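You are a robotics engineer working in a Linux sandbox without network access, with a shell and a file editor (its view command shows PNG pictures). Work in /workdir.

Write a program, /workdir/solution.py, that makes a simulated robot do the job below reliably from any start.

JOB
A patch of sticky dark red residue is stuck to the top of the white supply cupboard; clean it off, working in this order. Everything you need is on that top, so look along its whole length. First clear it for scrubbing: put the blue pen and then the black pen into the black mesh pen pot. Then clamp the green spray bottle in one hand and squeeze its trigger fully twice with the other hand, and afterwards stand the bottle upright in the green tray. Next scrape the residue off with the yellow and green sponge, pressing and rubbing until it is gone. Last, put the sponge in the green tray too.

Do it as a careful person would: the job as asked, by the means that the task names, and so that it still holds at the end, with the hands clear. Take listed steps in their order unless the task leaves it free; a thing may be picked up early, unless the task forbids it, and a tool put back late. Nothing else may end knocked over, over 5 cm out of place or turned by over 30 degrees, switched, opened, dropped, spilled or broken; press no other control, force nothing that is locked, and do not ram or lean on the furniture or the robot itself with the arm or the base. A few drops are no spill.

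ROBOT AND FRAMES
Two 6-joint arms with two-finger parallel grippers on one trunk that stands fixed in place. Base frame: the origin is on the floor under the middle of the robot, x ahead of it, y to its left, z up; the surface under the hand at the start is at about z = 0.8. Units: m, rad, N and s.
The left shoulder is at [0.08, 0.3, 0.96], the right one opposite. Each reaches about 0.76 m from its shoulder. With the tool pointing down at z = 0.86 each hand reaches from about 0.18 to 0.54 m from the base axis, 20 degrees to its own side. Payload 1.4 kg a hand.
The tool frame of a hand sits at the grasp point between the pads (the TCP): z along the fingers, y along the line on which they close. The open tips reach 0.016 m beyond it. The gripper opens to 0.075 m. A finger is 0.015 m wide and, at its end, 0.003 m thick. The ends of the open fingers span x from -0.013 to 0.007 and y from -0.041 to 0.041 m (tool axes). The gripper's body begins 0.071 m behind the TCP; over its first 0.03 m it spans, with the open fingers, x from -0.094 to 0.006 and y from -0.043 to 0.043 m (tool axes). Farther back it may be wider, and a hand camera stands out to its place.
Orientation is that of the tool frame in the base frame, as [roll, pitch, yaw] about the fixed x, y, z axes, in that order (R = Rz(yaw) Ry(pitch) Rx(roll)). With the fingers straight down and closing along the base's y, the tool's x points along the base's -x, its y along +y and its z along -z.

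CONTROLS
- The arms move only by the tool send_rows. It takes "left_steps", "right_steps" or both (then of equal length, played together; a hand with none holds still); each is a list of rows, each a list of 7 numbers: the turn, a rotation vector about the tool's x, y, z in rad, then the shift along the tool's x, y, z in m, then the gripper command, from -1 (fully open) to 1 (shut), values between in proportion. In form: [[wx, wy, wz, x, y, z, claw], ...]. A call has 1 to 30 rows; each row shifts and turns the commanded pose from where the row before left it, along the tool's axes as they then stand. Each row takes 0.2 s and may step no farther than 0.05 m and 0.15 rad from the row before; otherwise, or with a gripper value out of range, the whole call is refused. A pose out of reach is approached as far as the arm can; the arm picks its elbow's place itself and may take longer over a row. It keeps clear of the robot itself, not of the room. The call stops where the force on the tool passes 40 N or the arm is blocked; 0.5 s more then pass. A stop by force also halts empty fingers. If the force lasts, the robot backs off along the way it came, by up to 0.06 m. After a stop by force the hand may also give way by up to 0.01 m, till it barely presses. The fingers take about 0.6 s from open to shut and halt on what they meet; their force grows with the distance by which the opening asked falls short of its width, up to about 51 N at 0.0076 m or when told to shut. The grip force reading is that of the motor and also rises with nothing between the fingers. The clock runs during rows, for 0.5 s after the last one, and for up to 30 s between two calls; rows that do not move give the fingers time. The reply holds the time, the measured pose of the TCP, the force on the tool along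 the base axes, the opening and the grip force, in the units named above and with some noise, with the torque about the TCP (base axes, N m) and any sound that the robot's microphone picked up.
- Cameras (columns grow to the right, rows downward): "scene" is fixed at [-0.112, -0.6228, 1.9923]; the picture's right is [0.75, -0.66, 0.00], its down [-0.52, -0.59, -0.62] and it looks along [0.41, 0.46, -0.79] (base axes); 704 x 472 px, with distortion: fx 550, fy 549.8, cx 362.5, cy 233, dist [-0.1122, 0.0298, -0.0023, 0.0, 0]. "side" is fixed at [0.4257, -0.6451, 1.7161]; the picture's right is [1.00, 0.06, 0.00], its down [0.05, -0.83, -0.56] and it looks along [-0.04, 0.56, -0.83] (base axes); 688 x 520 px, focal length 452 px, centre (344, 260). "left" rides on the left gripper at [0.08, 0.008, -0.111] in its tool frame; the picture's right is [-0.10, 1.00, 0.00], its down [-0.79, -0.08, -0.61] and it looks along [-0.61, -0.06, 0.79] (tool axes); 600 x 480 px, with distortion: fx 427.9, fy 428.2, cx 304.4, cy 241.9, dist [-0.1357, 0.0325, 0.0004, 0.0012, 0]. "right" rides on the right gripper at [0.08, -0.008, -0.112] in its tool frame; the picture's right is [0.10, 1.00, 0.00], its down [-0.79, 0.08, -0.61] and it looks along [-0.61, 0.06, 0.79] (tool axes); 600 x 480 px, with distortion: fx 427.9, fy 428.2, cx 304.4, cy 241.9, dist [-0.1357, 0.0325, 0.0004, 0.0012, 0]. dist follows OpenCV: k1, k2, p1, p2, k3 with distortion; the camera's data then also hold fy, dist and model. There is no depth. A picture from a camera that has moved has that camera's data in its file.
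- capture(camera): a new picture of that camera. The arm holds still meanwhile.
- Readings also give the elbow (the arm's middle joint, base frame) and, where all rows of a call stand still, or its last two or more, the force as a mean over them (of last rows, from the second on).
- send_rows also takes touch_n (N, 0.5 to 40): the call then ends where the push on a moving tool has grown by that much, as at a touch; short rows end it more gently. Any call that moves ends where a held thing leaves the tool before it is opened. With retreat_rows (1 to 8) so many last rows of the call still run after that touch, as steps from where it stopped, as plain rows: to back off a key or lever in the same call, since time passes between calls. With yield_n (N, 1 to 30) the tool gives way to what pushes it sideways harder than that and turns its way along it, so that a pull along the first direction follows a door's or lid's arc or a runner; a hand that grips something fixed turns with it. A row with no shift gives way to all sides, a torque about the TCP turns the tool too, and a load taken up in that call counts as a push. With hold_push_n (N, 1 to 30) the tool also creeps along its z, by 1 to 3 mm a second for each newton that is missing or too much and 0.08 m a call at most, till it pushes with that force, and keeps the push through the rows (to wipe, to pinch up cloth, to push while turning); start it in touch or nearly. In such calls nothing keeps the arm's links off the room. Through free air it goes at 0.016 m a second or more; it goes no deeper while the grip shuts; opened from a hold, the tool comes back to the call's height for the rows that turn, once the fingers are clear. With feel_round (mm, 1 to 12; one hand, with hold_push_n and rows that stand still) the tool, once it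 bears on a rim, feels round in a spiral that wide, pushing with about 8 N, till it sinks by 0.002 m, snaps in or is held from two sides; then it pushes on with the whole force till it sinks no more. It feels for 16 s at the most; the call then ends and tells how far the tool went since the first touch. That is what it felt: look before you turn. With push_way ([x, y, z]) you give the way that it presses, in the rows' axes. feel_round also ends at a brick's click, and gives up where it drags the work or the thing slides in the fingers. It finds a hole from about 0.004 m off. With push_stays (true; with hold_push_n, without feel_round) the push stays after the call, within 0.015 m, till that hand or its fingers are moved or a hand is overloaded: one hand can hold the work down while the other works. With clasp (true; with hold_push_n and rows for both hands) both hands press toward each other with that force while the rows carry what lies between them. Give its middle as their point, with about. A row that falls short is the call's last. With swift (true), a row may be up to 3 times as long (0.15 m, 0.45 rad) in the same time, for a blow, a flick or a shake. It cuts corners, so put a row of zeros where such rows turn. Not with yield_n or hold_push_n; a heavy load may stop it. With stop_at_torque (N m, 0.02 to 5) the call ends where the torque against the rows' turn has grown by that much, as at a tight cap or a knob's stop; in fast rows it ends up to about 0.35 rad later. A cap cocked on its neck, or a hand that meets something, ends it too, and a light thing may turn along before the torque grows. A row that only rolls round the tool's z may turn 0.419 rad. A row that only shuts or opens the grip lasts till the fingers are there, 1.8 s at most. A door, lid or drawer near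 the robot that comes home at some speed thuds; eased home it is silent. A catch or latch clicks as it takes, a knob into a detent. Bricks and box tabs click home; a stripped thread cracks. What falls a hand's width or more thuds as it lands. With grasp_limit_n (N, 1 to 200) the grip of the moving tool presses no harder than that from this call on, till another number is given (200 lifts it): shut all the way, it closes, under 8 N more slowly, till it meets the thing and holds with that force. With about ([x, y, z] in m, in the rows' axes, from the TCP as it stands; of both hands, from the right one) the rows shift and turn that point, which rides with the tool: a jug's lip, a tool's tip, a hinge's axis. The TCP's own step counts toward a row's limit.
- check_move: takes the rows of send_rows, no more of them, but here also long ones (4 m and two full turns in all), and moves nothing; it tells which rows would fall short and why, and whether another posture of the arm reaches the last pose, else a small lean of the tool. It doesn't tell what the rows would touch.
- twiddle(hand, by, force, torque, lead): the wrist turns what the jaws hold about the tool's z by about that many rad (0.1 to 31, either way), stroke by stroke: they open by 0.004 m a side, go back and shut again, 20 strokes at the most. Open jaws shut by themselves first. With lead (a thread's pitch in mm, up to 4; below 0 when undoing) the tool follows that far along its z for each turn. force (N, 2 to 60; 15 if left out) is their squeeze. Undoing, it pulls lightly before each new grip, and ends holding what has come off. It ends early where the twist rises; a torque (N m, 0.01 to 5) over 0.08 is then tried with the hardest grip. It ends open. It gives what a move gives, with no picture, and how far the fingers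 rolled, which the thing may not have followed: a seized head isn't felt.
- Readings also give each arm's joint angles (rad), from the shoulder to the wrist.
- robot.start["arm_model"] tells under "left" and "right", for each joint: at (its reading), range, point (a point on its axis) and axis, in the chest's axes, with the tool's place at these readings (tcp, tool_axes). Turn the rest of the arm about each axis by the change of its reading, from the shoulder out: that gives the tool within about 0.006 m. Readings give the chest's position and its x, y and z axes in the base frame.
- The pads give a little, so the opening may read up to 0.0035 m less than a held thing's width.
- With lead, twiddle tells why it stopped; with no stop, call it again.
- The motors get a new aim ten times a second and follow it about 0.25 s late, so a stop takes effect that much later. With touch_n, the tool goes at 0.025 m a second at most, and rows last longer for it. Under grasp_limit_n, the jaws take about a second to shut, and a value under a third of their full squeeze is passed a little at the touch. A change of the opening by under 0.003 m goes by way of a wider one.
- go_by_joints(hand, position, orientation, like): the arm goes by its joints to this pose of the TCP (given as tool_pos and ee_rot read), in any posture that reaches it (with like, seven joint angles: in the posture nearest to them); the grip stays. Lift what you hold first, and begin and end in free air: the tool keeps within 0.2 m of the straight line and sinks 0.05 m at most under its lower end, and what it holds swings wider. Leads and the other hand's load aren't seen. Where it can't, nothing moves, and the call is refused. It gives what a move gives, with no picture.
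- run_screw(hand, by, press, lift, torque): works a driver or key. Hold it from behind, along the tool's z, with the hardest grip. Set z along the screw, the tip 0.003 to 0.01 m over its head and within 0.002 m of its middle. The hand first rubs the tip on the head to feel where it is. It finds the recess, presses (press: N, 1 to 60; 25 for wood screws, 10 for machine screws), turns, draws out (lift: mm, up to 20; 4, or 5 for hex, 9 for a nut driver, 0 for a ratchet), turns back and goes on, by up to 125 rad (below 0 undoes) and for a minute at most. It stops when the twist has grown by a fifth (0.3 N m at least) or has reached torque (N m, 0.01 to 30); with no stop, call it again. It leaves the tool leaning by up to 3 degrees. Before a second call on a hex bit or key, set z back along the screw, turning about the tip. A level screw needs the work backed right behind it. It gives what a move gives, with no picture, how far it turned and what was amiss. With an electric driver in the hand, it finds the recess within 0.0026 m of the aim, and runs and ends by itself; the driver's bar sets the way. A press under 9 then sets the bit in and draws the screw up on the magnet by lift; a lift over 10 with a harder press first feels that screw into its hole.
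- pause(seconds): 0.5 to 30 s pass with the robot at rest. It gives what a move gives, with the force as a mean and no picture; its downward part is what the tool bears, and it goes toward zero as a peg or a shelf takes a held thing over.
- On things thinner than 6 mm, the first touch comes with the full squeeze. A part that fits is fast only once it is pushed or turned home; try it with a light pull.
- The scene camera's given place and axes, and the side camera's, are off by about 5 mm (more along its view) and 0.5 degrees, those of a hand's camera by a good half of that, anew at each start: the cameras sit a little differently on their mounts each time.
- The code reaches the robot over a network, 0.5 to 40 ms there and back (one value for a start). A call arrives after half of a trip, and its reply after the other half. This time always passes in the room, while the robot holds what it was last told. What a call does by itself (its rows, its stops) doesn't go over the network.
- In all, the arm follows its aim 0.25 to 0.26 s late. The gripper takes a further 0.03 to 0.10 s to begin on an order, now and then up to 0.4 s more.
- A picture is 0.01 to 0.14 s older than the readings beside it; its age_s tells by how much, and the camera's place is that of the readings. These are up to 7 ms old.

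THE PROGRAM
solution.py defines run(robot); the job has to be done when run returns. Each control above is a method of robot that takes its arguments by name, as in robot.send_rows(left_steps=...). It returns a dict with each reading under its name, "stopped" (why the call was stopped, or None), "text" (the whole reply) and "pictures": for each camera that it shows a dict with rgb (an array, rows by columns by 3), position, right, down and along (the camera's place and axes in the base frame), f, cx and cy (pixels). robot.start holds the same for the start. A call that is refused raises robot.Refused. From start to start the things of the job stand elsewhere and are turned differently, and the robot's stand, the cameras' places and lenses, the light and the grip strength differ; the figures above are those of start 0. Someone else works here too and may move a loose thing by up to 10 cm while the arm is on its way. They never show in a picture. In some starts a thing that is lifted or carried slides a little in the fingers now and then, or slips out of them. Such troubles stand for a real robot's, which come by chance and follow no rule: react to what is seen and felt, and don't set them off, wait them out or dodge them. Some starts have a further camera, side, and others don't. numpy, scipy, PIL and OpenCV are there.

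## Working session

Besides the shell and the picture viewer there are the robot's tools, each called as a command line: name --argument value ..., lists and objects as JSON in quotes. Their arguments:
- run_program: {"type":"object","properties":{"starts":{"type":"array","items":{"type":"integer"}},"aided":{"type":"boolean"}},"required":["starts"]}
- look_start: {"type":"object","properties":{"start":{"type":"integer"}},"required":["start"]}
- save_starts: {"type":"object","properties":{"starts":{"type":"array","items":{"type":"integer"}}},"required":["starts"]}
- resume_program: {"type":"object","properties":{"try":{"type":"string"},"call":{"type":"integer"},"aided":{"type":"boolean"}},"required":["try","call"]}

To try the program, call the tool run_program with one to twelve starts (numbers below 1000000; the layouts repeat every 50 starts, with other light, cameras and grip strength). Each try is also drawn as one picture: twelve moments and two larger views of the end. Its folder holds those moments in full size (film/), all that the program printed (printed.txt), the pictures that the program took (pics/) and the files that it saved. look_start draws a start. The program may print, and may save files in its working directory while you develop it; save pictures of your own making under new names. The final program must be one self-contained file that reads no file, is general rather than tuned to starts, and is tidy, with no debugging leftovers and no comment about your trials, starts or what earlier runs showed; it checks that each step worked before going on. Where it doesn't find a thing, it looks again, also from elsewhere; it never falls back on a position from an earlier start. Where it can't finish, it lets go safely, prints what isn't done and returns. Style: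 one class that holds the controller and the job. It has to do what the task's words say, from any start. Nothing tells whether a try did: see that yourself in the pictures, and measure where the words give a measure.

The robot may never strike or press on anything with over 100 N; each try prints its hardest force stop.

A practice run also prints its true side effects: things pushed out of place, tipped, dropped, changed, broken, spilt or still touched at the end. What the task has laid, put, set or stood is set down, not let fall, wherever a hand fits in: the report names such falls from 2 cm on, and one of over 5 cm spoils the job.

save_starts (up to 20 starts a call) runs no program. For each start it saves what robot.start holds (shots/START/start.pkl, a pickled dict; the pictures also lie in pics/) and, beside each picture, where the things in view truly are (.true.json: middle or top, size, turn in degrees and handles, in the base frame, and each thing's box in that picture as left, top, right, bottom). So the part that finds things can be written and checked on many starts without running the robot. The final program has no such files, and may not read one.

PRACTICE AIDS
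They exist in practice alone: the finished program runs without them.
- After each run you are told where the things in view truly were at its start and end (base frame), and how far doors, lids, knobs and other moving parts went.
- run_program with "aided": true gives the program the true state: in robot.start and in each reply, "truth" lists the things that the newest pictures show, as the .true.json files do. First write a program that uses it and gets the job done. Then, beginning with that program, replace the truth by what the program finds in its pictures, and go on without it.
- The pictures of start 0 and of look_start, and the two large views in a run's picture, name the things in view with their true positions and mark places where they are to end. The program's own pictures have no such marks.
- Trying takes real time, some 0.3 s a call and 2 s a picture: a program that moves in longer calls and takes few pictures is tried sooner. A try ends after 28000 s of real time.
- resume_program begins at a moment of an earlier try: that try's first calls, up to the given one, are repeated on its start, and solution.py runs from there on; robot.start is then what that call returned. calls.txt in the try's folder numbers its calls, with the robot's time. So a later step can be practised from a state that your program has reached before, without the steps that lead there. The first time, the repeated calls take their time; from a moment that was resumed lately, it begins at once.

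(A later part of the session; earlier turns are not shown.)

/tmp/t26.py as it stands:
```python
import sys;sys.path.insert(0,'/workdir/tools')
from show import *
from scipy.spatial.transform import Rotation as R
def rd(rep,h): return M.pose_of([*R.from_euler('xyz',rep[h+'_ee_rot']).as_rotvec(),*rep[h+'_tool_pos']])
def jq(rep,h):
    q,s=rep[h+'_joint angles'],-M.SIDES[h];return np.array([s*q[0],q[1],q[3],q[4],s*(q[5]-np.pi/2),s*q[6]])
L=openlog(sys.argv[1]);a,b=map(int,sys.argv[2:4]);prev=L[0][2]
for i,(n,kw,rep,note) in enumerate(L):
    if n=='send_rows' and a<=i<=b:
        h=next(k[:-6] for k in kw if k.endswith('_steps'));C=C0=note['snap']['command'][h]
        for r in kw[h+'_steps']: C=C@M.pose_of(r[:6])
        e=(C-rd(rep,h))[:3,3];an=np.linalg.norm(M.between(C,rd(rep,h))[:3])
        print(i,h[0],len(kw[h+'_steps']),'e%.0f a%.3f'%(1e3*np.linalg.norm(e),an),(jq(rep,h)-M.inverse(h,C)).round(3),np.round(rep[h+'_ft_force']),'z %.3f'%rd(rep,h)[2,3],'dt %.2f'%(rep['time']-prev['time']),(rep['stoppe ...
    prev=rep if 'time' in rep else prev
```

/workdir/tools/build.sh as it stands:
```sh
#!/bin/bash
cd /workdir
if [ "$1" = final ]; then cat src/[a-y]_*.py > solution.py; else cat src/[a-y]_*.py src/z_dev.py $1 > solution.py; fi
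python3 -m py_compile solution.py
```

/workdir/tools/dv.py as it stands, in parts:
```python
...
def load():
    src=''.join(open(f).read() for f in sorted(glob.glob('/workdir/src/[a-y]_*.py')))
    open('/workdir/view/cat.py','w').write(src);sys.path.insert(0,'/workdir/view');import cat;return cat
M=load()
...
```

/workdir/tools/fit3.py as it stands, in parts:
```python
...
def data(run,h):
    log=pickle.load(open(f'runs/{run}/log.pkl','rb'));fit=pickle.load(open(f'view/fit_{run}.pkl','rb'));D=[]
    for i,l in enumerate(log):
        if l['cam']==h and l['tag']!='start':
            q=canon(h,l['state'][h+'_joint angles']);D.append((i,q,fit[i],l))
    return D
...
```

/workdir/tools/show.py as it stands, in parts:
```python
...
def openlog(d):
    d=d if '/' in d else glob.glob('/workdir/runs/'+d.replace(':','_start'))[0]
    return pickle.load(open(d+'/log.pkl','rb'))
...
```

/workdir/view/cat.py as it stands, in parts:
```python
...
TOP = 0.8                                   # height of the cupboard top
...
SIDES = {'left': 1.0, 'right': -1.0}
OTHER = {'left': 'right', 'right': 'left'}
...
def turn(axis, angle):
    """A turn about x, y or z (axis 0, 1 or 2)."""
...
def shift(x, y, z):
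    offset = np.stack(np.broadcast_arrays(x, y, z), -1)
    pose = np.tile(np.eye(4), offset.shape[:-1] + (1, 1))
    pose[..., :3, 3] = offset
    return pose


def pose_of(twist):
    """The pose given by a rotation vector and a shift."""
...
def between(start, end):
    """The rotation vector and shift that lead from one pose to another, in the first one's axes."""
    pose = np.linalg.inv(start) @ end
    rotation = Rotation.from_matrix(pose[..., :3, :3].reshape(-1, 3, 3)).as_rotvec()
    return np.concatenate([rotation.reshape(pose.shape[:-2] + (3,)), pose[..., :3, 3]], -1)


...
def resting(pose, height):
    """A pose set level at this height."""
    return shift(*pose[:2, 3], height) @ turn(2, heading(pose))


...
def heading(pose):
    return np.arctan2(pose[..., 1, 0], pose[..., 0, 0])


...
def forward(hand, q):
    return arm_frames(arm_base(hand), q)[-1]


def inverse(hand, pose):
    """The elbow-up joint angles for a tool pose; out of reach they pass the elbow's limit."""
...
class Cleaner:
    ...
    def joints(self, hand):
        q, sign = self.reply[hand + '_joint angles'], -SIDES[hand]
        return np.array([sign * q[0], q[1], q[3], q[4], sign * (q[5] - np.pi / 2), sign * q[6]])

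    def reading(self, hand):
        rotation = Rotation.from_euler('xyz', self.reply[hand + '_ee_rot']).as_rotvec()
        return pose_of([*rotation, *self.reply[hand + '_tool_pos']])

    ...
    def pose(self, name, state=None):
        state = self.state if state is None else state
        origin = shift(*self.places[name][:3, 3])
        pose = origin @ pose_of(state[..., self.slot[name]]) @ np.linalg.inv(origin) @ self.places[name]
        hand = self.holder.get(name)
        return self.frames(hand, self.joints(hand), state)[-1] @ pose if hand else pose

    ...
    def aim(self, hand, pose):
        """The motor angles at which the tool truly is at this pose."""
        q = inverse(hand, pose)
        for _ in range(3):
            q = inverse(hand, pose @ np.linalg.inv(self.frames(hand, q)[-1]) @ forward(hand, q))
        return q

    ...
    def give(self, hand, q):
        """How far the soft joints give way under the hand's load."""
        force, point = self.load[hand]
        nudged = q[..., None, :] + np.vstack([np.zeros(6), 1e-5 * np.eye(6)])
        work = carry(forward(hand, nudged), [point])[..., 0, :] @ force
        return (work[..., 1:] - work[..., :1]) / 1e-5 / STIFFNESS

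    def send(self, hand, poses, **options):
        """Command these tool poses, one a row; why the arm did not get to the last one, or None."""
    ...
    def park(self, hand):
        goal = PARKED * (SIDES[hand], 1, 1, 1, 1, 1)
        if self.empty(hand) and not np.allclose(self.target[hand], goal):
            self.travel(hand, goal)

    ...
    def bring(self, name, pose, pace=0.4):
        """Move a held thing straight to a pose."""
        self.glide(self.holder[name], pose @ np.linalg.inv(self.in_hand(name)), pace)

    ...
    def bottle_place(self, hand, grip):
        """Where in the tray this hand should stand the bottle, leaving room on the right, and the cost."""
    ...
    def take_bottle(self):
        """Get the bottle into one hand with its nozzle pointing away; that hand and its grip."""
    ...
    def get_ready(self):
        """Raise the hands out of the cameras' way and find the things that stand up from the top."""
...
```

run_program --starts '[21]' --aided true

```text
start 21: the program crashed; ended at 171 s after 75 calls; force stops 0; side effects: spray is still touched; picture: runs/026_start21/film.png
truly, at the start (base frame, m): pen middle [0.519, 0.281, 0.805], turned -178.0 degrees; pen pot middle [0.687, 0.256, 0.849], turned -105.0 degrees; pen middle [0.451, 0.198, 0.805], turned -159.0 degrees; small spray bottle middle [0.467, 0.039, 0.912], turned 94.0 degrees; small spray bottle trigger middle [0.468, 0.008, 0.98], turned to -0.0 degrees (shut 0.0, open 20.0); returns tray top [0.62, -0.01, 0.803], turned 0.0 degrees; sponge middle [0.392, -0.299, 0.816]; returns tray middle [0.62, -0.01, 0.825], turned 180.0 degrees; whiteboard wiper middle [0.62, -0.35, 0.814], turned -180.0 degrees; packed tray middle [0.476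, 0.55, 0.755], turned -90.0 degrees; right supply cupboard door middle [0.325, -0.249, 0.541], turned to 0.0 degrees (shut 0.0, open 108.0); left supply cupboard door middle [0.325, 0.149, 0.541], turned to 0.0 degrees (shut 0.0, open 108.0)
truly, at the end (base frame, m): pen middle [0.519, 0.281, 0.805], turned -178.0 degrees; pen pot middle [0.687, 0.256, 0.849], turned -105.0 degrees; pen middle [0.451, 0.198, 0.805], turned -159.0 degrees; small spray bottle middle [0.643, 0.046, 0.916], turned 157.0 degrees; small spray bottle trigger middle [0.675, 0.033, 0.982], turned to -0.0 degrees (shut 0.0, open 20.0); returns tray top [0.632, -0.01, 0.803], turned -2.0 degrees; sponge middle [0.392, -0.299, 0.816]; returns tray middle [0.632, -0.01, 0.825], turned 178.0 degrees
truly, parts that move: small spray bottle trigger turns from 0 (shut) to 20 (open) degrees: -0 at the start, -0 to -0 on the way, -0 at the end; right supply cupboard door turns from 0 (shut) to 108 (open) degrees: 0 at the start, 0 to 0 on the way, 0 at the end; left supply cupboard door turns from 0 (shut) to 108 (open) degrees: 0 at the start, 0 to 0 on the way, 0 at the end
 up e56 a0.163 [0.029 0.037 0.099] miss 12 [-5.  1. -8.] 
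0.25 relax n20 t5.1 stopped in row 20 (left hand): the arm w e81 a0.223 [0.048 0.041 0.134] miss 0 [-2. -0. -0.] STOP
    resync t0.8 e83 a0.231 [0.051 0.038 0.14 ] miss 7 [-2.  1. -7.] 
    up e56 a0.160 [0.022 0.051 0.089] miss 12 [ -9.   3. -10.] 
0.25 single n19 t1.3 stopped in row 1 (left hand): the arm wa e99 a0.308 [0.054 0.046 0.206] miss 6 [ 1. -1. -2.] STOP
    resync t1.1 e77 a0.215 [0.055 0.017 0.144] miss 14 [10. -5. -1.] 
    up e56 a0.156 [0.02  0.056 0.082] miss 11 [ -8.   4. -10.] 
0.25 three n19 t1.8 stopped in row 3 (left hand): the arm wa e119 a0.343 [0.091 0.035 0.219] miss -4 [ 1. -1. -2.] STOP
    resync t1.1 e76 a0.215 [0.053 0.019 0.142] miss 14 [11. -6. -2.] 
    up e55 a0.160 [0.022 0.051 0.089] miss 12 [ -8.   4. -11.] 
0.25 joints n19 t1.2  e82 a0.230 [0.06  0.017 0.154] miss 17 [11. -5. -3.] 
    up e54 a0.153 [0.022 0.051 0.08 ] miss 13 [-8.  3. -9.] 
0.25 touch n19 t1.6 stopped in row 5 (left hand): the force  e114 a0.641 [ 0.247 -0.496  0.89 ] miss -16 [-10.   3.  -8.] STOP
    resync t1.2 e77 a0.217 [0.058 0.016 0.142] miss 13 [10. -4. -3.] 
    up e55 a0.153 [0.022 0.051 0.08 ] miss 12 [-8.  3. -9.] 
cpu 21
Traceback (most recent call last):
  File "solution.py", line 1622, in run
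    _main(c)
    ~~~~~^^^
  File "solution.py", line 1668, in _main
    c.stand_bottle(spot)
    ~~~~~~~~~~~~~~^^^^^^
  File "solution.py", line 1358, in stand_bottle
    self.bring('bottle', shift(0, 0, 0.015) @ pose, 0.3)
    ~~~~~~~~~~^^^^^^^^^^^^^^^^^^^^^^^^^^^^^^^^^^^^^^^^^^
  File "solution.py", line 1081, in bring
    self.glide(self.holder[name], pose @ np.linalg.inv(self.in_hand(name)), pace)
    ~~~~~~~~~~^^^^^^^^^^^^^^^^^^^^^^^^^^^^^^^^^^^^^^^^^^^^^^^^^^^^^^^^^^^^^^^^^^^
  File "solution.py", line 960, in glide
    self.follow(hand, path, pace)
    ~~~~~~~~~~~^^^^^^^^^^^^^^^^^^
  File "solution.py", line 941, in follow
    require(not trouble, f'the {hand} arm did not arrive: {trouble}')
    ~~~~~~~^^^^^^^^^^^^^^^^^^^^^^^^^^^^^^^^^^^^^^^^^^^^^^^^^^^^^^^^^^
  File "solution.py", line 34, in require
    raise RuntimeError(trouble)
RuntimeError: the left arm did not arrive: stopped in row 10 (left hand): the arm was blocked; the commanded pose is now the measured one
```

```bash
cd /workdir; cat runs/026_start21/printed.txt | head -60; OMP_NUM_THREADS=1 python3 /tmp/t26.py 026:21 28 76 | cut -c1-200
```

```text
0.12 plain n13 t3.7 stopped in row 13 (left hand): the arm w e132 a0.390 [0.088 0.039 0.262] miss -33 [ 1. -1. -3.] STOP
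    resync t0.7 e88 a0.231 [0.062 0.043 0.125] miss -5 [ -4.   2. -10.] 
    up e56 a0.163 [0.025 0.042 0.097] miss 11 [ -8.   3. -10.] 
0.12 zeros n18 t4.7 stopped in row 18 (left hand): the arm w e125 a0.367 [0.082 0.04  0.245] miss -33 [ 1. -0. -3.] STOP
    resync t0.8 e91 a0.239 [0.068 0.043 0.13 ] miss -8 [ 2. -1. -8.] 
    up e56 a0.158 [0.016 0.06  0.082] miss 12 [-7.  3. -9.] 
0.12 relax n14 t3.9 stopped in row 14 (left hand): the arm w e109 a0.319 [0.064 0.05  0.207] miss -34 [ 1. -1. -2.] STOP
    resync t0.8 e91 a0.233 [0.066 0.046 0.119] miss -8 [ -4.   2. -11.] 
    up e55 a0.156 [0.018 0.058 0.082] miss 12 [-8.  4. -9.] 
0.12 single n13 t2.9 stopped in row 1 (left hand): the arm wa e120 a0.346 [0.089 0.04  0.217] miss -6 [ 1.  0. -3.] STOP
    resync t1.0 e77 a0.213 [0.064 0.011 0.137] miss 6 [ 6. -3. -4.] 
    up e57 a0.162 [0.022 0.051 0.089] miss 11 [ -8.   4. -10.] 
0.12 three n13 t1.6 stopped in row 3 (left hand): the arm wa e119 a0.346 [0.091 0.035 0.221] miss -5 [-0. -1. -3.] STOP
    resync t1.0 e75 a0.205 [0.061 0.018 0.126] miss 8 [11. -5. -2.] 
    up e56 a0.157 [0.015 0.067 0.075] miss 11 [-8.  4. -9.] 
0.12 joints n13 t1.0  e83 a0.227 [0.066 0.021 0.139] miss 8 [12. -5. -2.] 
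    up e55 a0.161 [0.027 0.037 0.097] miss 12 [-8.  4. -8.] 
0.12 touch n13 t1.5 stopped in row 4 (left hand): the force  e104 a0.505 [ 0.203 -0.344  0.648] miss -13 [-4.  2. -6.] STOP
    resync t1.0 e75 a0.207 [0.062 0.015 0.13 ] miss 8 [10. -5. -1.] 
    up e56 a0.162 [0.022 0.048 0.092] miss 12 [-7.  4. -9.] 
0.25 plain n19 t4.8 stopped in row 19 (left hand): the arm w e98 a0.281 [0.065 0.028 0.187] miss 1 [-3.  1. -2.] STOP
    resync t0.8 e83 a0.230 [0.05  0.038 0.142] miss 7 [ 1. -0. -6.] 
    up e56 a0.158 [0.016 0.063 0.08 ] miss 11 [-8.  3. -9.] 
0.25 zeros n24 t5.9 stopped in row 24 (left hand): the arm w e98 a0.277 [0.062 0.038 0.178] miss 0 [-3.  1. -2.] STOP
    resync t0.7 e84 a0.231 [0.048 0.045 0.137] miss 6 [-7.  3. -8.] 
    up e56 a0.163 [0.029 0.037 0.099] miss 12 [-5.  1. -8.] 
0.25 relax n20 t5.1 stopped in row 20 (left hand): the arm w e81 a0.223 [0.048 0.041 0.134] miss 0 [-2. -0. -0.] STOP
    resync t0.8 e83 a0.231 [0.051 0.038 0.14 ] miss 7 [-2.  1. -7.] 
    up e56 a0.160 [0.022 0.051 0.089] miss 12 [ -9.   3. -10.] 
0.25 single n19 t1.3 stopped in row 1 (left hand): the arm wa e99 a0.308 [0.054 0.046 0.206] miss 6 [ 1. -1. -2.] STOP
    resync t1.1 e77 a0.215 [0.055 0.017 0.144] miss 14 [10. -5. -1.] 
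    up e56 a0.156 [0.02  0.056 0.082] miss 11 [ -8.   4. -10.] 
0.25 three n19 t1.8 stopped in row 3 (left hand): the arm wa e119 a0.343 [0.091 0.035 0.219] miss -4 [ 1. -1. -2.] STOP
    resync t1.1 e76 a0.215 [0.053 0.019 0.142] miss 14 [11. -6. -2.] 
    up e55 a0.160 [0.022 0.051 0.089] miss 12 [ -8.   4. -11.] 
0.25 joints n19 t1.2  e82 a0.230 [0.06  0.017 0.154] miss 17 [11. -5. -3.] 
    up e54 a0.153 [0.022 0.051 0.08 ] miss 13 [-8.  3. -9.] 
0.25 touch n19 t1.6 stopped in row 5 (left hand): the force  e114 a0.641 [ 0.247 -0.496  0.89 ] miss -16 [-10.   3.  -8.] STOP
    resync t1.2 e77 a0.217 [0.058 0.016 0.142] miss 13 [10. -4. -3.] 
    up e55 a0.153 [0.022 0.051 0.08 ] miss 12 [-8.  3. -9.] 
cpu 21
Traceback (most recent call last):
  File "solution.py", line 1622, in run
    _main(c)
    ~~~~~^^^
  File "solution.py", line 1668, in _main
    c.stand_bottle(spot)
    ~~~~~~~~~~~~~~^^^^^^
  File "solution.py", line 1358, in stand_bottle
    self.bring('bottle', shift(0, 0, 0.015) @ pose, 0.3)
    ~~~~~~~~~~^^^^^^^^^^^^^^^^^^^^^^^^^^^^^^^^^^^^^^^^^^
  File "solution.py", line 1081, in bring
    self.glide(self.holder[name], pose @ np.linalg.inv(self.in_hand(name)), pace)
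    ~~~~~~~~~~^^^^^^^^^^^^^^^^^^^^^^^^^^^^^^^^^^^^^^^^^^^^^^^^^^^^^^^^^^^^^^^^^^^
  File "solution.py", line 960, in glide
    self.follow(hand, path, pace)
28 l 3 e4 a0.009 [ 0.004 -0.008  0.002 -0.001  0.006  0.002] [-3.  1. -0.] z 1.032 dt 2.40 
29 l 9 e41 a0.135 [ 0.003  0.038  0.034  0.052 -0.045 -0.002] [ -5.   0. -10.] z 1.067 dt 2.30 
31 l 7 e32 a0.116 [-0.005  0.007  0.05   0.029 -0.065 -0.011] [-6.  0. -9.] z 1.121 dt 2.70 
32 l 25 e56 a0.165 [0.004 0.023 0.041 0.099 0.007 0.007] [-13.   7. -14.] z 1.140 dt 5.70 
33 l 13 e132 a0.390 [ 0.003  0.088  0.039  0.262  0.006 -0.004] [ 1. -1. -3.] z 1.054 dt 3.70 stopped in row 13 (left hand): the arm was blocked; the commanded pose is now the measured one
35 l 10 e56 a0.163 [ 0.001  0.025  0.042  0.097  0.    -0.001] [ -8.   3. -10.] z 1.132 dt 2.60 
36 l 18 e125 a0.367 [ 0.     0.082  0.04   0.245  0.002 -0.008] [ 1. -0. -3.] z 1.053 dt 4.70 stopped in row 18 (left hand): the arm was blocked; the commanded pose is now the measured one
38 l 10 e56 a0.158 [0.001 0.016 0.06  0.082 0.002 0.001] [-7.  3. -9.] z 1.133 dt 2.50 
39 l 14 e109 a0.319 [-0.003  0.064  0.05   0.207 -0.001 -0.004] [ 1. -1. -2.] z 1.053 dt 3.90 stopped in row 14 (left hand): the arm was blocked; the commanded pose is now the measured one
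41 l 10 e55 a0.156 [0.001 0.018 0.058 0.082 0.002 0.001] [-8.  4. -9.] z 1.133 dt 2.50 
42 l 1 e58 a0.170 [0.001 0.028 0.039 0.103 0.003 0.003] [-9.  4. -9.] z 1.133 dt 0.80 
43 l 1 e64 a0.182 [0.001 0.045 0.024 0.112 0.003 0.003] [11. -5.  2.] z 1.135 dt 0.90 
44 l 1 e120 a0.346 [ 0.001  0.089  0.04   0.217  0.003 -0.002] [ 1.  0. -3.] z 1.081 dt 1.20 stopped in row 1 (left hand): the arm was blocked; the commanded pose is now the measured one
46 l 10 e57 a0.162 [ 0.001  0.022  0.051  0.089  0.004 -0.001] [ -8.   4. -10.] z 1.132 dt 2.60 
47 l 3 e119 a0.346 [ 0.001  0.091  0.035  0.221  0.005 -0.004] [-0. -1. -3.] z 1.082 dt 1.60 stopped in row 3 (left hand): the arm was blocked; the commanded pose is now the measured one
49 l 10 e56 a0.157 [-0.001  0.015  0.067  0.075  0.002  0.001] [-8.  4. -9.] z 1.132 dt 2.60 
51 l 11 e55 a0.161 [-0.001  0.027  0.037  0.097  0.002  0.001] [-8.  4. -8.] z 1.133 dt 2.80 
52 l 13 e104 a0.505 [ 0.     0.203 -0.344  0.648  0.006 -0.014] [-4.  2. -6.] z 1.074 dt 1.50 stopped in row 4 (left hand): the force on the tool changed by as much as was asked; the commanded pose no
54 l 10 e56 a0.162 [-0.001  0.022  0.048  0.092  0.     0.001] [-7.  4. -9.] z 1.133 dt 2.60 
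55 l 19 e98 a0.281 [-0.     0.065  0.028  0.187  0.001 -0.008] [-3.  1. -2.] z 1.088 dt 4.80 stopped in row 19 (left hand): the arm was blocked; the commanded pose is now the measured one
57 l 14 e56 a0.158 [-0.001  0.016  0.063  0.08   0.002  0.001] [-8.  3. -9.] z 1.132 dt 3.40 
58 l 24 e98 a0.277 [-0.002  0.062  0.038  0.178  0.001 -0.006] [-3.  1. -2.] z 1.087 dt 5.90 stopped in row 24 (left hand): the arm was blocked; the commanded pose is now the measured one
60 l 14 e56 a0.163 [-0.001  0.029  0.037  0.099  0.     0.001] [-5.  1. -8.] z 1.133 dt 3.40 
61 l 20 e81 a0.223 [-0.002  0.048  0.041  0.134 -0.002 -0.002] [-2. -0. -0.] z 1.087 dt 5.10 stopped in row 20 (left hand): the arm was blocked; the commanded pose is now the measured one
63 l 14 e56 a0.160 [-0.001  0.022  0.051  0.089  0.    -0.001] [ -9.   3. -10.] z 1.133 dt 3.30 
64 l 1 e99 a0.308 [-0.001  0.054  0.046  0.206  0.003 -0.003] [ 1. -1. -2.] z 1.093 dt 1.30 stopped in row 1 (left hand): the arm was blocked; the commanded pose is now the measured one
66 l 14 e56 a0.156 [-0.001  0.02   0.056  0.082  0.     0.003] [ -8.   4. -10.] z 1.133 dt 3.40 
67 l 3 e119 a0.343 [-0.001  0.091  0.035  0.219  0.003 -0.002] [ 1. -1. -2.] z 1.083 dt 1.80 stopped in row 3 (left hand): the arm was blocked; the commanded pose is now the measured one
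69 l 14 e55 a0.160 [-0.001  0.022  0.051  0.089  0.002  0.001] [ -8.   4. -11.] z 1.133 dt 3.30 
71 l 15 e54 a0.153 [-0.001  0.022  0.051  0.08   0.     0.003] [-8.  3. -9.] z 1.134 dt 3.60 
72 l 19 e114 a0.641 [ 0.001  0.247 -0.496  0.89   0.005 -0.019] [-10.   3.  -8.] z 1.071 dt 1.60 stopped in row 5 (left hand): the force on the tool changed by as much as was asked; the commanded pose
74 l 14 e55 a0.153 [-0.001  0.022  0.051  0.08   0.002  0.003] [-8.  3. -9.] z 1.133 dt 3.30 
75 l 10 e87 a0.239 [-0.001  0.064  0.035  0.142  0.003 -0.001] [-4.  0. -2.] z 1.057 dt 3.10 stopped in row 10 (left hand): the arm was blocked; the commanded pose is now the measured one
```

```bash
cd /workdir; cat > /tmp/t27.py <<'EOF'
import sys;sys.path.insert(0,'/workdir/tools')
from show import *
from scipy.spatial.transform import Rotation as R
np.set_printoptions(linewidth=200,suppress=True,precision=3)
def rd(rep,h): return M.pose_of([*R.from_euler('xyz',rep[h+'_ee_rot']).as_rotvec(),*rep[h+'_tool_pos']])
def jq(rep,h):
    q,s=rep[h+'_joint angles'],-M.SIDES[h];return np.array([s*q[0],q[1],q[3],q[4],s*(q[5]-np.pi/2),s*q[6]])
def show(d,idx):
    L=openlog(d)
    for i in idx:
        n,kw,rep,note=L[i]
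        if n!='send_rows': print(d,i,n,jq(rep,'left'),rep['left_torque']);continue
        h=next(k[:-6] for k in kw if k.endswith('_steps'));C=note['snap']['command'][h];qs=[]
        for r in kw[h+'_steps']: C=C@M.pose_of(r[:6]);qs.append(M.inverse(h,C))
        qs=np.array(qs)
        print(d,i,'cmd',qs[-1],'min elbow %.3f'%qs[:,2].min(),'meas',jq(rep,h),'T',rep[h+'_torque'],'STOP' if rep['stopped'] else '')
show('026:21',[32,33,34,35,39,41,42,43,44,47,50,55,61,63,64,70,75])
show('021:21',[105,108]);show('021:18',[162,165]);show('019:13',[108,86]);show('019:9',[107]);show('019:12',[134]);show('019:17',[129]);show('021:29',[105])
L=openlog('026:21');print(L[44][2]['text']);print(L[43][2]['text']);print(L[50][2]['text']);print(L[0][2]['arm_model']['left'])
EOF
OMP_NUM_THREADS=1 python3 /tmp/t27.py
```

```text
026:21 32 cmd [-0.43   0.572  0.849  0.313 -0.019  0.009] min elbow 0.849 meas [-0.426  0.595  0.89   0.412 -0.012  0.016] T [-0.02, -0.16, -0.07] 
026:21 33 cmd [-0.431  0.425  1.303 -0.19  -0.02   0.02 ] min elbow 0.861 meas [-0.428  0.513  1.342  0.072 -0.014  0.016] T [-0.22, -0.25, 0.01] STOP
026:21 34 go_by_joints [-0.428  0.511  1.332 -0.031 -0.016  0.024] [-0.02, -0.02, -0.03]
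026:21 35 cmd [-0.427  0.584  0.846  0.318 -0.015  0.02 ] min elbow 0.846 meas [-0.426  0.609  0.888  0.415 -0.014  0.019] T [-0.04, -0.11, 0.04] 
026:21 39 cmd [-0.425  0.454  1.292 -0.141 -0.013  0.027] min elbow 0.858 meas [-0.428  0.518  1.342  0.066 -0.014  0.023] T [-0.02, 0.02, 0.02] STOP
026:21 41 cmd [-0.427  0.584  0.846  0.318 -0.015  0.02 ] min elbow 0.846 meas [-0.426  0.602  0.904  0.4   -0.012  0.021] T [-0.03, -0.09, -0.03] 
026:21 42 cmd [-0.427  0.576  0.858  0.3   -0.015  0.02 ] min elbow 0.858 meas [-0.426  0.604  0.897  0.403 -0.012  0.023] T [0.0, -0.1, 0.01] 
026:21 43 cmd [-0.427  0.561  0.882  0.263 -0.015  0.02 ] min elbow 0.882 meas [-0.426  0.606  0.906  0.375 -0.012  0.023] T [0.1, 0.05, 0.06] 
026:21 44 cmd [-0.427  0.543  0.923  0.219 -0.015  0.021] min elbow 0.923 meas [-0.426  0.632  0.963  0.436 -0.012  0.019] T [-0.1, -0.15, 0.01] STOP
026:21 47 cmd [-0.427  0.543  0.923  0.219 -0.015  0.021] min elbow 0.858 meas [-0.426  0.634  0.958  0.44  -0.01   0.017] T [-0.15, -0.2, 0.0] STOP
026:21 50 go_by_joints [-0.428  0.504  1.321 -0.045 -0.014  0.03 ] [0.14, 0.23, -0.01]
026:21 55 cmd [-0.429  0.387  1.487 -0.473 -0.015  0.036] min elbow 0.860 meas [-0.429  0.452  1.515 -0.286 -0.014  0.028] T [0.0, 0.06, 0.04] STOP
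026:21 61 cmd [-0.426  0.404  1.479 -0.425 -0.012  0.032] min elbow 0.860 meas [-0.428  0.452  1.52  -0.291 -0.014  0.03 ] T [-0.02, 0.04, 0.04] STOP
026:21 63 cmd [-0.427  0.584  0.846  0.318 -0.015  0.02 ] min elbow 0.846 meas [-0.428  0.606  0.897  0.407 -0.014  0.019] T [-0.04, -0.11, -0.01] 
026:21 64 cmd [-0.427  0.576  0.86   0.3   -0.015  0.02 ] min elbow 0.860 meas [-0.428  0.63   0.906  0.506 -0.012  0.017] T [-0.09, -0.14, 0.01] STOP
026:21 70 go_by_joints [-0.429  0.447  1.504 -0.319 -0.016  0.033] [0.17, 0.31, 0.0]
026:21 75 cmd [-0.427  0.514  1.188 -0.004 -0.015  0.02 ] min elbow 0.858 meas [-0.428  0.578  1.223  0.138 -0.012  0.019] T [0.04, 0.14, -0.02] STOP
021:21 105 cmd [-0.46   0.524  0.956  0.3   -0.14  -0.053] min elbow 0.956 meas [-0.464  0.543  1.009  0.386 -0.127 -0.044] T [-0.03, -0.1, -0.05] 
021:21 108 cmd [-0.453  0.459  1.263  0.004 -0.128 -0.044] min elbow 0.968 meas [-0.459  0.532  1.288  0.171 -0.129 -0.051] T [-0.03, 0.07, -0.05] STOP
021:18 162 cmd [-0.334  0.571  0.898  0.413  0.039  0.078] min elbow 0.898 meas [-0.335  0.597  0.939  0.501  0.033  0.082] T [0.02, -0.05, -0.01] 
021:18 165 cmd [-0.332  0.507  1.214  0.116  0.041  0.085] min elbow 0.911 meas [-0.335  0.576  1.234  0.288  0.039  0.08 ] T [0.12, 0.22, 0.0] STOP
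019:13 108 cmd [-0.417  0.583  1.175 -0.105 -0.098 -0.024] min elbow 0.913 meas [-0.419  0.646  1.197  0.023 -0.094 -0.026] T [0.02, 0.11, 0.04] 
019:13 86 cmd [-0.741  0.184  1.749 -0.229 -0.332 -0.128] min elbow 1.749 meas [-0.738  0.237  1.796 -0.141 -0.316 -0.129] T [-0.07, -0.03, 0.01] 
019:9 107 cmd [-0.382  0.643  1.09  -0.046  0.02   0.009] min elbow 0.809 meas [-0.386  0.707  1.112  0.079  0.019  0.003] T [0.06, 0.21, 0.01] 
019:12 134 cmd [ 0.485  0.538  1.166  0.129 -0.137 -0.153] min elbow 0.853 meas [ 0.487  0.606  1.169  0.257 -0.126 -0.15 ] T [-0.01, 0.09, -0.05] 
019:17 129 cmd [0.447 0.565 1.12  0.152 0.069 0.137] min elbow 0.781 meas [0.443 0.618 1.15  0.258 0.066 0.138] T [-0.02, 0.06, -0.05] 
021:29 105 cmd [0.519 0.449 1.328 0.031 0.173 0.123] min elbow 1.053 meas [0.517 0.506 1.346 0.155 0.166 0.117] T [-0.07, 0.1, 0.08] 
time: 99.1
left_tool_pos: [0.6234, 0.0469, 1.081]
left_ee_rot: [3.093, 1.11, 2.674]
left_ft_force: [1.2, 0.2, -3.2]
left_torque: [-0.1, -0.15, 0.01]
left_opening: 0.0236
left_grasp_force: 53.8
left_joint angles: [0.426, 0.632, 0.0, 0.963, 0.436, 1.583, -0.019]
left_elbow: [0.2215, 0.2278, 1.1702]
right_tool_pos: [0.1577, -0.5501, 1.159]
right_ee_rot: [3.139, 0.937, 1.937]
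right_ft_force: [-0.1, -0.4, -0.8]
right_torque: [-0.01, -0.03, -0.01]
right_opening: 0.0752
right_grasp_force: 0.1
right_joint angles: [-1.196, -0.497, 0.0, 1.696, 1.004, 1.576, 0.005]
right_elbow: [0.0234, -0.2015, 1.1971]
left joints allow a turn about the tool's z of: [1.92, -2.094]
chest position: [0.0, 0.0002, 0.96]
chest axes: [[1.0, 0.0, -0.0002], [0.0, 1.0, 0.0], [0.0002, 0.0, 1.0]]
stops so far: 4
stopped in row 1 (left hand): the arm was blocked; the commanded pose is now the measured one
time: 97.9
left_tool_pos: [0.6315, 0.0447, 1.1348]
left_ee_rot: [3.061, 1.253, 2.644]
left_ft_force: [11.4, -5.3, 2.4]
left_torque: [0.1, 0.05, 0.06]
left_opening: 0.0236
left_grasp_force: 53.9
left_joint angles: [0.426, 0.606, 0.0, 0.906, 0.375, 1.583, -0.023]
left_elbow: [0.2152, 0.2302, 1.1779]
right_tool_pos: [0.1577, -0.5501, 1.159]
right_ee_rot: [3.139, 0.937, 1.937]
right_ft_force: [-0.6, -0.6, -0.6]
right_torque: [0.01, 0.03, -0.02]
right_opening: 0.0752
right_grasp_force: 0.0
right_joint angles: [-1.196, -0.497, 0.0, 1.696, 1.004, 1.576, 0.005]
right_elbow: [0.0228, -0.2032, 1.1936]
left joints allow a turn about the tool's z of: [1.92, -2.094]
chest position: [0.0, 0.0002, 0.96]
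chest axes: [[1.0, 0.0, -0.0001], [0.0, 1.0, 0.0], [0.0001, 0.0, 1.0]]
stops so far: 3
time: 108.9
left_tool_pos: [0.6307, 0.0441, 1.0943]
left_ee_rot: [2.99, 1.358, 2.573]
left_ft_force: [12.1, -4.7, -1.8]
left_torque: [0.14, 0.23, -0.01]
left_opening: 0.0236
left_grasp_force: 53.7
left_joint angles: [0.428, 0.504, 0.0, 1.321, -0.045, 1.585, -0.03]
left_elbow: [0.194, 0.2369, 1.1914]
right_tool_pos: [0.1577, -0.5501, 1.159]
right_ee_rot: [3.139, 0.937, 1.937]
right_ft_force: [-0.8, 0.4, -0.2]
right_torque: [0.0, -0.03, 0.02]
right_opening: 0.0752
right_grasp_force: 0.1
right_joint angles: [-1.196, -0.497, 0.0, 1.696, 1.004, 1.576, 0.005]
right_elbow: [0.0208, -0.2027, 1.1922]
chest position: [0.0, 0.0002, 0.96]
chest axes: [[1.0, 0.0, -0.0001], [0.0, 1.0, 0.0], [0.0001, 0.0, 1.0]]
stops so far: 5
{'at': [0.00471, 0.46478, 0.0, 1.63084, 1.04249, 1.5769, -0.00524], 'range': [[-2.58309, 3.01942], [-1.53589, 2.05949], [0.0, 0.0], [0.03491, 3.05433], [-1.53589, 1.53589], [0.03491, 3.10669], [-2.05949, 2.05949]], 'point': [[0.06, 0.3, -0.0409], [0.08, 0.2999, 0.0], [0.08, 0.2999, 0.0], [0.1983, 0.2993, 0.236], [0.4404, 0.2982, 0.1651], [0.4802, 0.298, 0.0912], [0.4408, 0.2984, 0.0558]], 'axis': [[0.0, 0.0, -1.0], [0.0047, 1.0, 0.0], [0.0, 0.0, 0.0], [0.0047, 1.0, 0.0], [0.0047, 1.0, 0.0], [1.0, -0.0047, 0.0033], [-0.0033, -0.0061, 1.0]], 'slides': [False, False, False, False, False, False, False], 'tcp': [0.3972, 0.2997, -0.0753], 'tool_axes': [[-0.9999, 0.0099, -0.0033], [0.0099, 0.9999, 0.0061], [0.0033, 0.0061, -1.0]]}
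```

```bash
cd /workdir; cat > /tmp/t28.py <<'EOF'
import sys;sys.path.insert(0,'/workdir/tools')
from show import *
from scipy.spatial.transform import Rotation as R
np.set_printoptions(linewidth=200,suppress=True,precision=3)
def rd(rep,h): return M.pose_of([*R.from_euler('xyz',rep[h+'_ee_rot']).as_rotvec(),*rep[h+'_tool_pos']])
def jq(rep,h):
    q,s=rep[h+'_joint angles'],-M.SIDES[h];return np.array([s*q[0],q[1],q[3],q[4],s*(q[5]-np.pi/2),s*q[6]])
rows=[]
for d in sorted(glob.glob('runs/019_*')+glob.glob('runs/021_*')+glob.glob('runs/026_*')):
    L=pickle.load(open(d+'/log.pkl','rb'));prev=L[0][2];bad=False
    for i,(n,kw,rep,note) in enumerate(L):
        if n=='send_rows':
            h=next(k[:-6] for k in kw if k.endswith('_steps'));C=C0=note['snap']['command'][h]
            for r in kw[h+'_steps']: Cp=C;C=C@M.pose_of(r[:6])
            e=(C-rd(rep,h))[:3,3];a=np.linalg.norm(M.between(C,rd(rep,h))[:3]);st=(rep['stopped'] or '')
            if 'blocked' in st and '026' not in d: bad=True
            if not st and not bad: rows.append((d[5:],i,len(kw[h+'_steps']),note['fn'][3:5],e,a,jq(rep,h)-M.inverse(h,C),np.array(rep[h+'_ft_force']),np.array(rep[h+'_torque']),(C-C0)[:3,3],(rd(rep,h)-rd(prev,h))[:3,3],'bottle' in note['snap']['holder']))
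        if n!='capture': prev=rep
pickle.dump(rows,open('/tmp/lagrows.pkl','wb'))
big=[r for r in rows if np.linalg.norm(r[4])>.04]
big.sort(key=lambda r:np.linalg.norm(r[7]))
print(len(big))
for r in big[:30]: print(*r[:3],'<'.join(r[3]),'e%.0f a%.3f'%(1e3*np.linalg.norm(r[4]),r[5]),r[6][1:4],'F',r[7],'%.1f'%np.linalg.norm(r[7]),np.round(1e3*r[9]),np.round(1e3*r[10]))
EOF
OMP_NUM_THREADS=1 python3 /tmp/t28.py
```

```text
324
021_start28 137 4 bring<set_down e51 a0.161 [0.031 0.021 0.108] F [ 0.9  0.3 -2.3] 2.5 [  1.  -2. -17.] [ -1.  -0. -10.]
021_start29 109 5 bring<set_down e55 a0.168 [0.031 0.028 0.108] F [ 2.7  1.5 -2.3] 3.9 [  3.   2. -23.] [-0.  1. -9.]
019_start6 137 5 bring<set_down e53 a0.160 [0.031 0.027 0.102] F [ 2.9 -2.  -2.3] 4.2 [  1.  -4. -22.] [-1. -1. -6.]
021_start26 172 5 bring<set_down e56 a0.168 [0.033 0.028 0.107] F [ 1.9 -1.6 -3.5] 4.3 [  5.  -1. -23.] [  1.   0. -11.]
021_start22 137 4 bring<set_down e65 a0.191 [0.056 0.017 0.117] F [-0.1 -0.5 -4.5] 4.5 [  1.   0. -13.] [ -0.   1. -12.]
021_start19 92 1 bring<squeeze e62 a0.184 [0.032 0.048 0.103] F [-0.3  1.  -4.5] 4.6 [ 0. -0. -1.] [-0.  0. -0.]
019_start13 112 4 bring<set_down e64 a0.180 [0.038 0.028 0.113] F [-2.2  0.  -4.1] 4.7 [  4.  -2. -21.] [ 1.  0. -5.]
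021_start26 143 3 squeeze<attempt e44 a0.145 [0.036 0.028 0.079] F [ 1.  -1.1 -4.5] 4.7 [ -6.   3. -10.] [-5.  4. -6.]
019_start10 105 4 bring<set_down e56 a0.170 [0.04  0.018 0.111] F [ 2.2 -3.3 -2.8] 4.9 [  2.  -0. -19.] [  0.   0. -11.]
021_start24 109 11 bring<squeeze e47 a0.162 [0.037 0.024 0.103] F [ 4.  -0.1 -2.8] 4.9 [12. 19. 10.] [ 8. 19.  5.]
021_start19 118 4 bring<set_down e58 a0.177 [0.024 0.029 0.125] F [ 3.8 -2.3 -2.1] 4.9 [  1.   1. -11.] [  0.   0. -10.]
019_start9 111 5 bring<set_down e65 a0.185 [0.041 0.02  0.123] F [ 2.5 -1.7 -3.9] 4.9 [  4.  -1. -25.] [ 1.  1. -9.]
021_start28 133 9 bring<stand_bottle e58 a0.178 [0.043 0.019 0.115] F [ 2.3 -0.6 -4.4] 5.0 [  3.  -2. -51.] [  2.  -3. -57.]
021_start27 158 25 bring<squeeze e44 a0.151 [0.014 0.032 0.102] F [-0.6  2.  -4.6] 5.1 [21.  3. -1.] [11.  6. -2.]
021_start21 84 23 bring<squeeze e53 a0.167 [0.043 0.028 0.097] F [ 2.5 -0.5 -4.5] 5.2 [-17.  -2.  22.] [-23.  -5.  10.]
021_start26 142 11 bring<squeeze e47 a0.163 [0.042 0.017 0.103] F [ 4.2 -0.6 -3. ] 5.2 [-7.  4. 12.] [-11.   3.   7.]
021_start26 165 17 bring<stow_bottle e52 a0.160 [0.025 0.036 0.097] F [ 4.9 -1.1 -1.8] 5.3 [173. -58.   6.] [170. -58.   4.]
021_start24 137 4 bring<set_down e62 a0.180 [0.04  0.031 0.108] F [-0.8  0.2 -5.3] 5.4 [  3.  -0. -18.] [  1.   0. -14.]
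019_start10 199 7 bring<rub e40 a0.145 [-0.027 -0.024 -0.088] F [-0.7  2.5  4.7] 5.4 [-13. -65.  -9.] [  1. -26.  -1.]
021_start18 142 17 bring<squeeze e50 a0.177 [0.042 0.012 0.125] F [ 3.8 -2.2 -3.1] 5.4 [ 3. 17. 18.] [-3. 18.  9.]
019_start5 106 9 bring<stand_bottle e56 a0.173 [0.044 0.017 0.111] F [ 3.4 -1.1 -4.1] 5.4 [  6.  -1. -49.] [  4.  -2. -55.]
019_start4 132 9 bring<stand_bottle e60 a0.179 [0.042 0.023 0.114] F [ 4.   2.1 -3.4] 5.7 [  5.   3. -54.] [  4.   3. -59.]
019_start11 124 14 bring<stow_bottle e51 a0.151 [0.026 0.039 0.088] F [-1.  -0.1 -5.6] 5.7 [175.  28.   9.] [172.  25.   8.]
021_start28 109 13 bring<squeeze e50 a0.168 [0.041 0.028 0.101] F [ 4.6 -1.1 -3.4] 5.8 [10. 10. 11.] [ 3. 11.  3.]
019_start9 83 4 bring<squeeze e58 a0.187 [0.048 0.018 0.118] F [ 2.7 -2.2 -4.7] 5.8 [-3.  6. -6.] [-1.  3. -0.]
021_start19 91 30 bring<squeeze e63 a0.187 [0.033 0.045 0.104] F [ 1.9 -0.8 -5.5] 5.9 [-27.  -3.  30.] [-36.  -1.   1.]
021_start18 143 3 squeeze<attempt e44 a0.149 [0.039 0.018 0.095] F [ 3.3 -0.9 -4.8] 5.9 [ -7.   3. -14.] [-5.  2. -8.]
019_start14 82 30 bring<turn_bottle e40 a0.130 [0.016 0.043 0.065] F [-0.6  0.2 -5.9] 5.9 [ 69. 141.  11.] [ 70. 132.   8.]
019_start14 130 9 bring<stand_bottle e62 a0.183 [0.049 0.027 0.106] F [ 4.9 -1.9 -3.2] 6.2 [  3.  -4. -49.] [  3.  -4. -58.]
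019_start14 134 4 bring<set_down e59 a0.176 [0.042 0.028 0.105] F [ 4.5 -2.5 -3.4] 6.2 [  0.  -1. -14.] [ -1.   0. -10.]
```

```bash
cd /workdir; cat > /tmp/x_block.py <<'EOF'
def _main(c):
    c.get_ready()
    hand,grip=c.take_bottle()
    c.park(OTHER[hand])
    c.squeezes=2
    spot,cost=c.bottle_place(hand,grip)
    c.bring('bottle', resting(c.pose('bottle'), TOP + 0.09))
    def joints_to(P):
        c.reply=c.robot.go_by_joints(hand=hand,position=list(P[:3,3]),orientation=list(Rotation.from_matrix(P[:3,:3]).as_euler('xyz')),like=c.reply[hand+'_joint angles'])
        c.command[hand]=P
        return c.reply['stopped']
    rng=np.random.default_rng(1);data=[]
    for place in (shift(0.44,spot[1,3]+0.03,TOP+0.09)@turn(2,heading(spot)), shift(0,0,0.085)@spot):
        try: c.bring('bottle',place)
        except RuntimeError as e: print(e)
        q=c.aim(hand,place@grip);q0=q+c.give(hand,q)
        for k in range(36):
            d=np.zeros(6);d[1:4]=rng.uniform(-1,1,3)*(0.035,0.04,0.06)
            st0=joints_to(forward(hand,q0+d))
            P=c.command[hand];e=between(P,c.reading(hand));jl=c.joints(hand)-inverse(hand,P)
            F,T=np.array(c.reply[hand+'_ft_force']),np.array(c.reply[hand+'_torque'])
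            step=(0,0.0003,0.002)[k%3]
            st=c.send(hand,[P@shift(0,step,0)])
            data.append((place[0,3],step,e,jl,F,T,st0,st,np.array(c.reply[hand+'_ft_force'])))
            if st: joints_to(forward(hand,q0))
        joints_to(forward(hand,q0));c.target[hand]=q
    _pk.dump(data,open('data.pkl','wb'))
    print(sum(bool(d[7]) for d in data),'stops of',len(data),'; joints stops',sum(bool(d[6]) for d in data))
EOF
tools/build.sh /tmp/x_block.py
```

```text
(no output)
```

run_program --starts '[21,13]' --aided true

```text
start 21: the program ran to its end; ended at 249 s after 226 calls; force stops 0; side effects: spray is still touched; picture: runs/027_start21/film.png
truly, at the start (base frame, m): pen middle [0.519, 0.281, 0.805], turned -178.0 degrees; pen pot middle [0.687, 0.256, 0.849], turned -105.0 degrees; pen middle [0.451, 0.198, 0.805], turned -159.0 degrees; small spray bottle middle [0.467, 0.039, 0.912], turned 94.0 degrees; small spray bottle trigger middle [0.468, 0.008, 0.98], turned to -0.0 degrees (shut 0.0, open 20.0); returns tray top [0.62, -0.01, 0.803], turned 0.0 degrees; sponge middle [0.392, -0.299, 0.816]; returns tray middle [0.62, -0.01, 0.825], turned 180.0 degrees; whiteboard wiper middle [0.62, -0.35, 0.814], turned -180.0 degrees; packed tray middle [0.476, 0.55, 0.755], turned -90.0 degrees; right supply cupboard door middle [0.325, -0.249, 0.541], turned to 0.0 degrees (shut 0.0, open 108.0); left supply cupboard door middle [0.325, 0.149, 0.541], turned to 0.0 degrees (shut 0.0, open 108.0)
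truly, at the end (base frame, m): pen middle [0.519, 0.281, 0.805], turned -178.0 degrees; pen pot middle [0.687, 0.256, 0.849], turned -105.0 degrees; pen middle [0.451, 0.198, 0.805], turned -159.0 degrees; small spray bottle middle [0.656, 0.045, 1.0], turned 154.0 degrees; small spray bottle trigger middle [0.683, 0.033, 1.069], turned to -0.0 degrees (shut 0.0, open 20.0); returns tray top [0.62, -0.01, 0.803], turned 0.0 degrees; sponge middle [0.392, -0.299, 0.816]; returns tray middle [0.62, -0.01, 0.825], turned 180.0 degrees
truly, parts that move: small spray bottle trigger turns from 0 (shut) to 20 (open) degrees: -0 at the start, -0 to -0 on the way, -0 at the end; right supply cupboard door turns from 0 (shut) to 108 (open) degrees: 0 at the start, 0 to 0 on the way, 0 at the end; left supply cupboard door turns from 0 (shut) to 108 (open) degrees: 0 at the start, 0 to 0 on the way, 0 at the end
51 stops of 72 ; joints stops 0
cpu 19

start 13: the program ran to its end; ended at 189 s after 186 calls; force stops 0; side effects: spray is still touched; picture: runs/027_start13/film.png
truly, at the start (base frame, m): pen middle [0.507, 0.2, 0.805], turned 176.0 degrees; pen pot middle [0.673, 0.183, 0.849], turned -85.0 degrees; pen middle [0.474, 0.056, 0.805], turned 35.0 degrees; small spray bottle middle [0.5, -0.033, 0.912], turned 175.0 degrees; small spray bottle trigger middle [0.531, -0.035, 0.98], turned to -0.0 degrees (shut 0.0, open 20.0); returns tray top [0.67, -0.01, 0.803], turned 0.0 degrees; sponge middle [0.467, -0.337, 0.816]; returns tray middle [0.67, -0.01, 0.825], turned 180.0 degrees; whiteboard wiper middle [0.67, -0.35, 0.814], turned -180.0 degrees; packed tray middle [0.526, 0.55, 0.755], turned -90.0 degrees; right supply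 cupboard door middle [0.375, -0.249, 0.541], turned to 0.0 degrees (shut 0.0, open 108.0); left supply cupboard door middle [0.375, 0.149, 0.541], turned to 0.0 degrees (shut 0.0, open 108.0)
truly, at the end (base frame, m): pen middle [0.507, 0.2, 0.805], turned 176.0 degrees; pen pot middle [0.673, 0.183, 0.849], turned -85.0 degrees; pen middle [0.474, 0.056, 0.805], turned 35.0 degrees; small spray bottle middle [0.664, 0.05, 1.001], turned 170.0 degrees; small spray bottle trigger middle [0.694, 0.045, 1.069], turned to -0.0 degrees (shut 0.0, open 20.0); returns tray top [0.67, -0.01, 0.803], turned 0.0 degrees; sponge middle [0.467, -0.337, 0.816]; returns tray middle [0.67, -0.01, 0.825], turned -180.0 degrees
truly, parts that move: small spray bottle trigger turns from 0 (shut) to 20 (open) degrees: -0 at the start, -0 to -0 on the way, -0 at the end; right supply cupboard door turns from 0 (shut) to 108 (open) degrees: 0 at the start, 0 to 0 on the way, 0 at the end; left supply cupboard door turns from 0 (shut) to 108 (open) degrees: 0 at the start, 0 to 0 on the way, 0 at the end
11 stops of 72 ; joints stops 0
cpu 19
```

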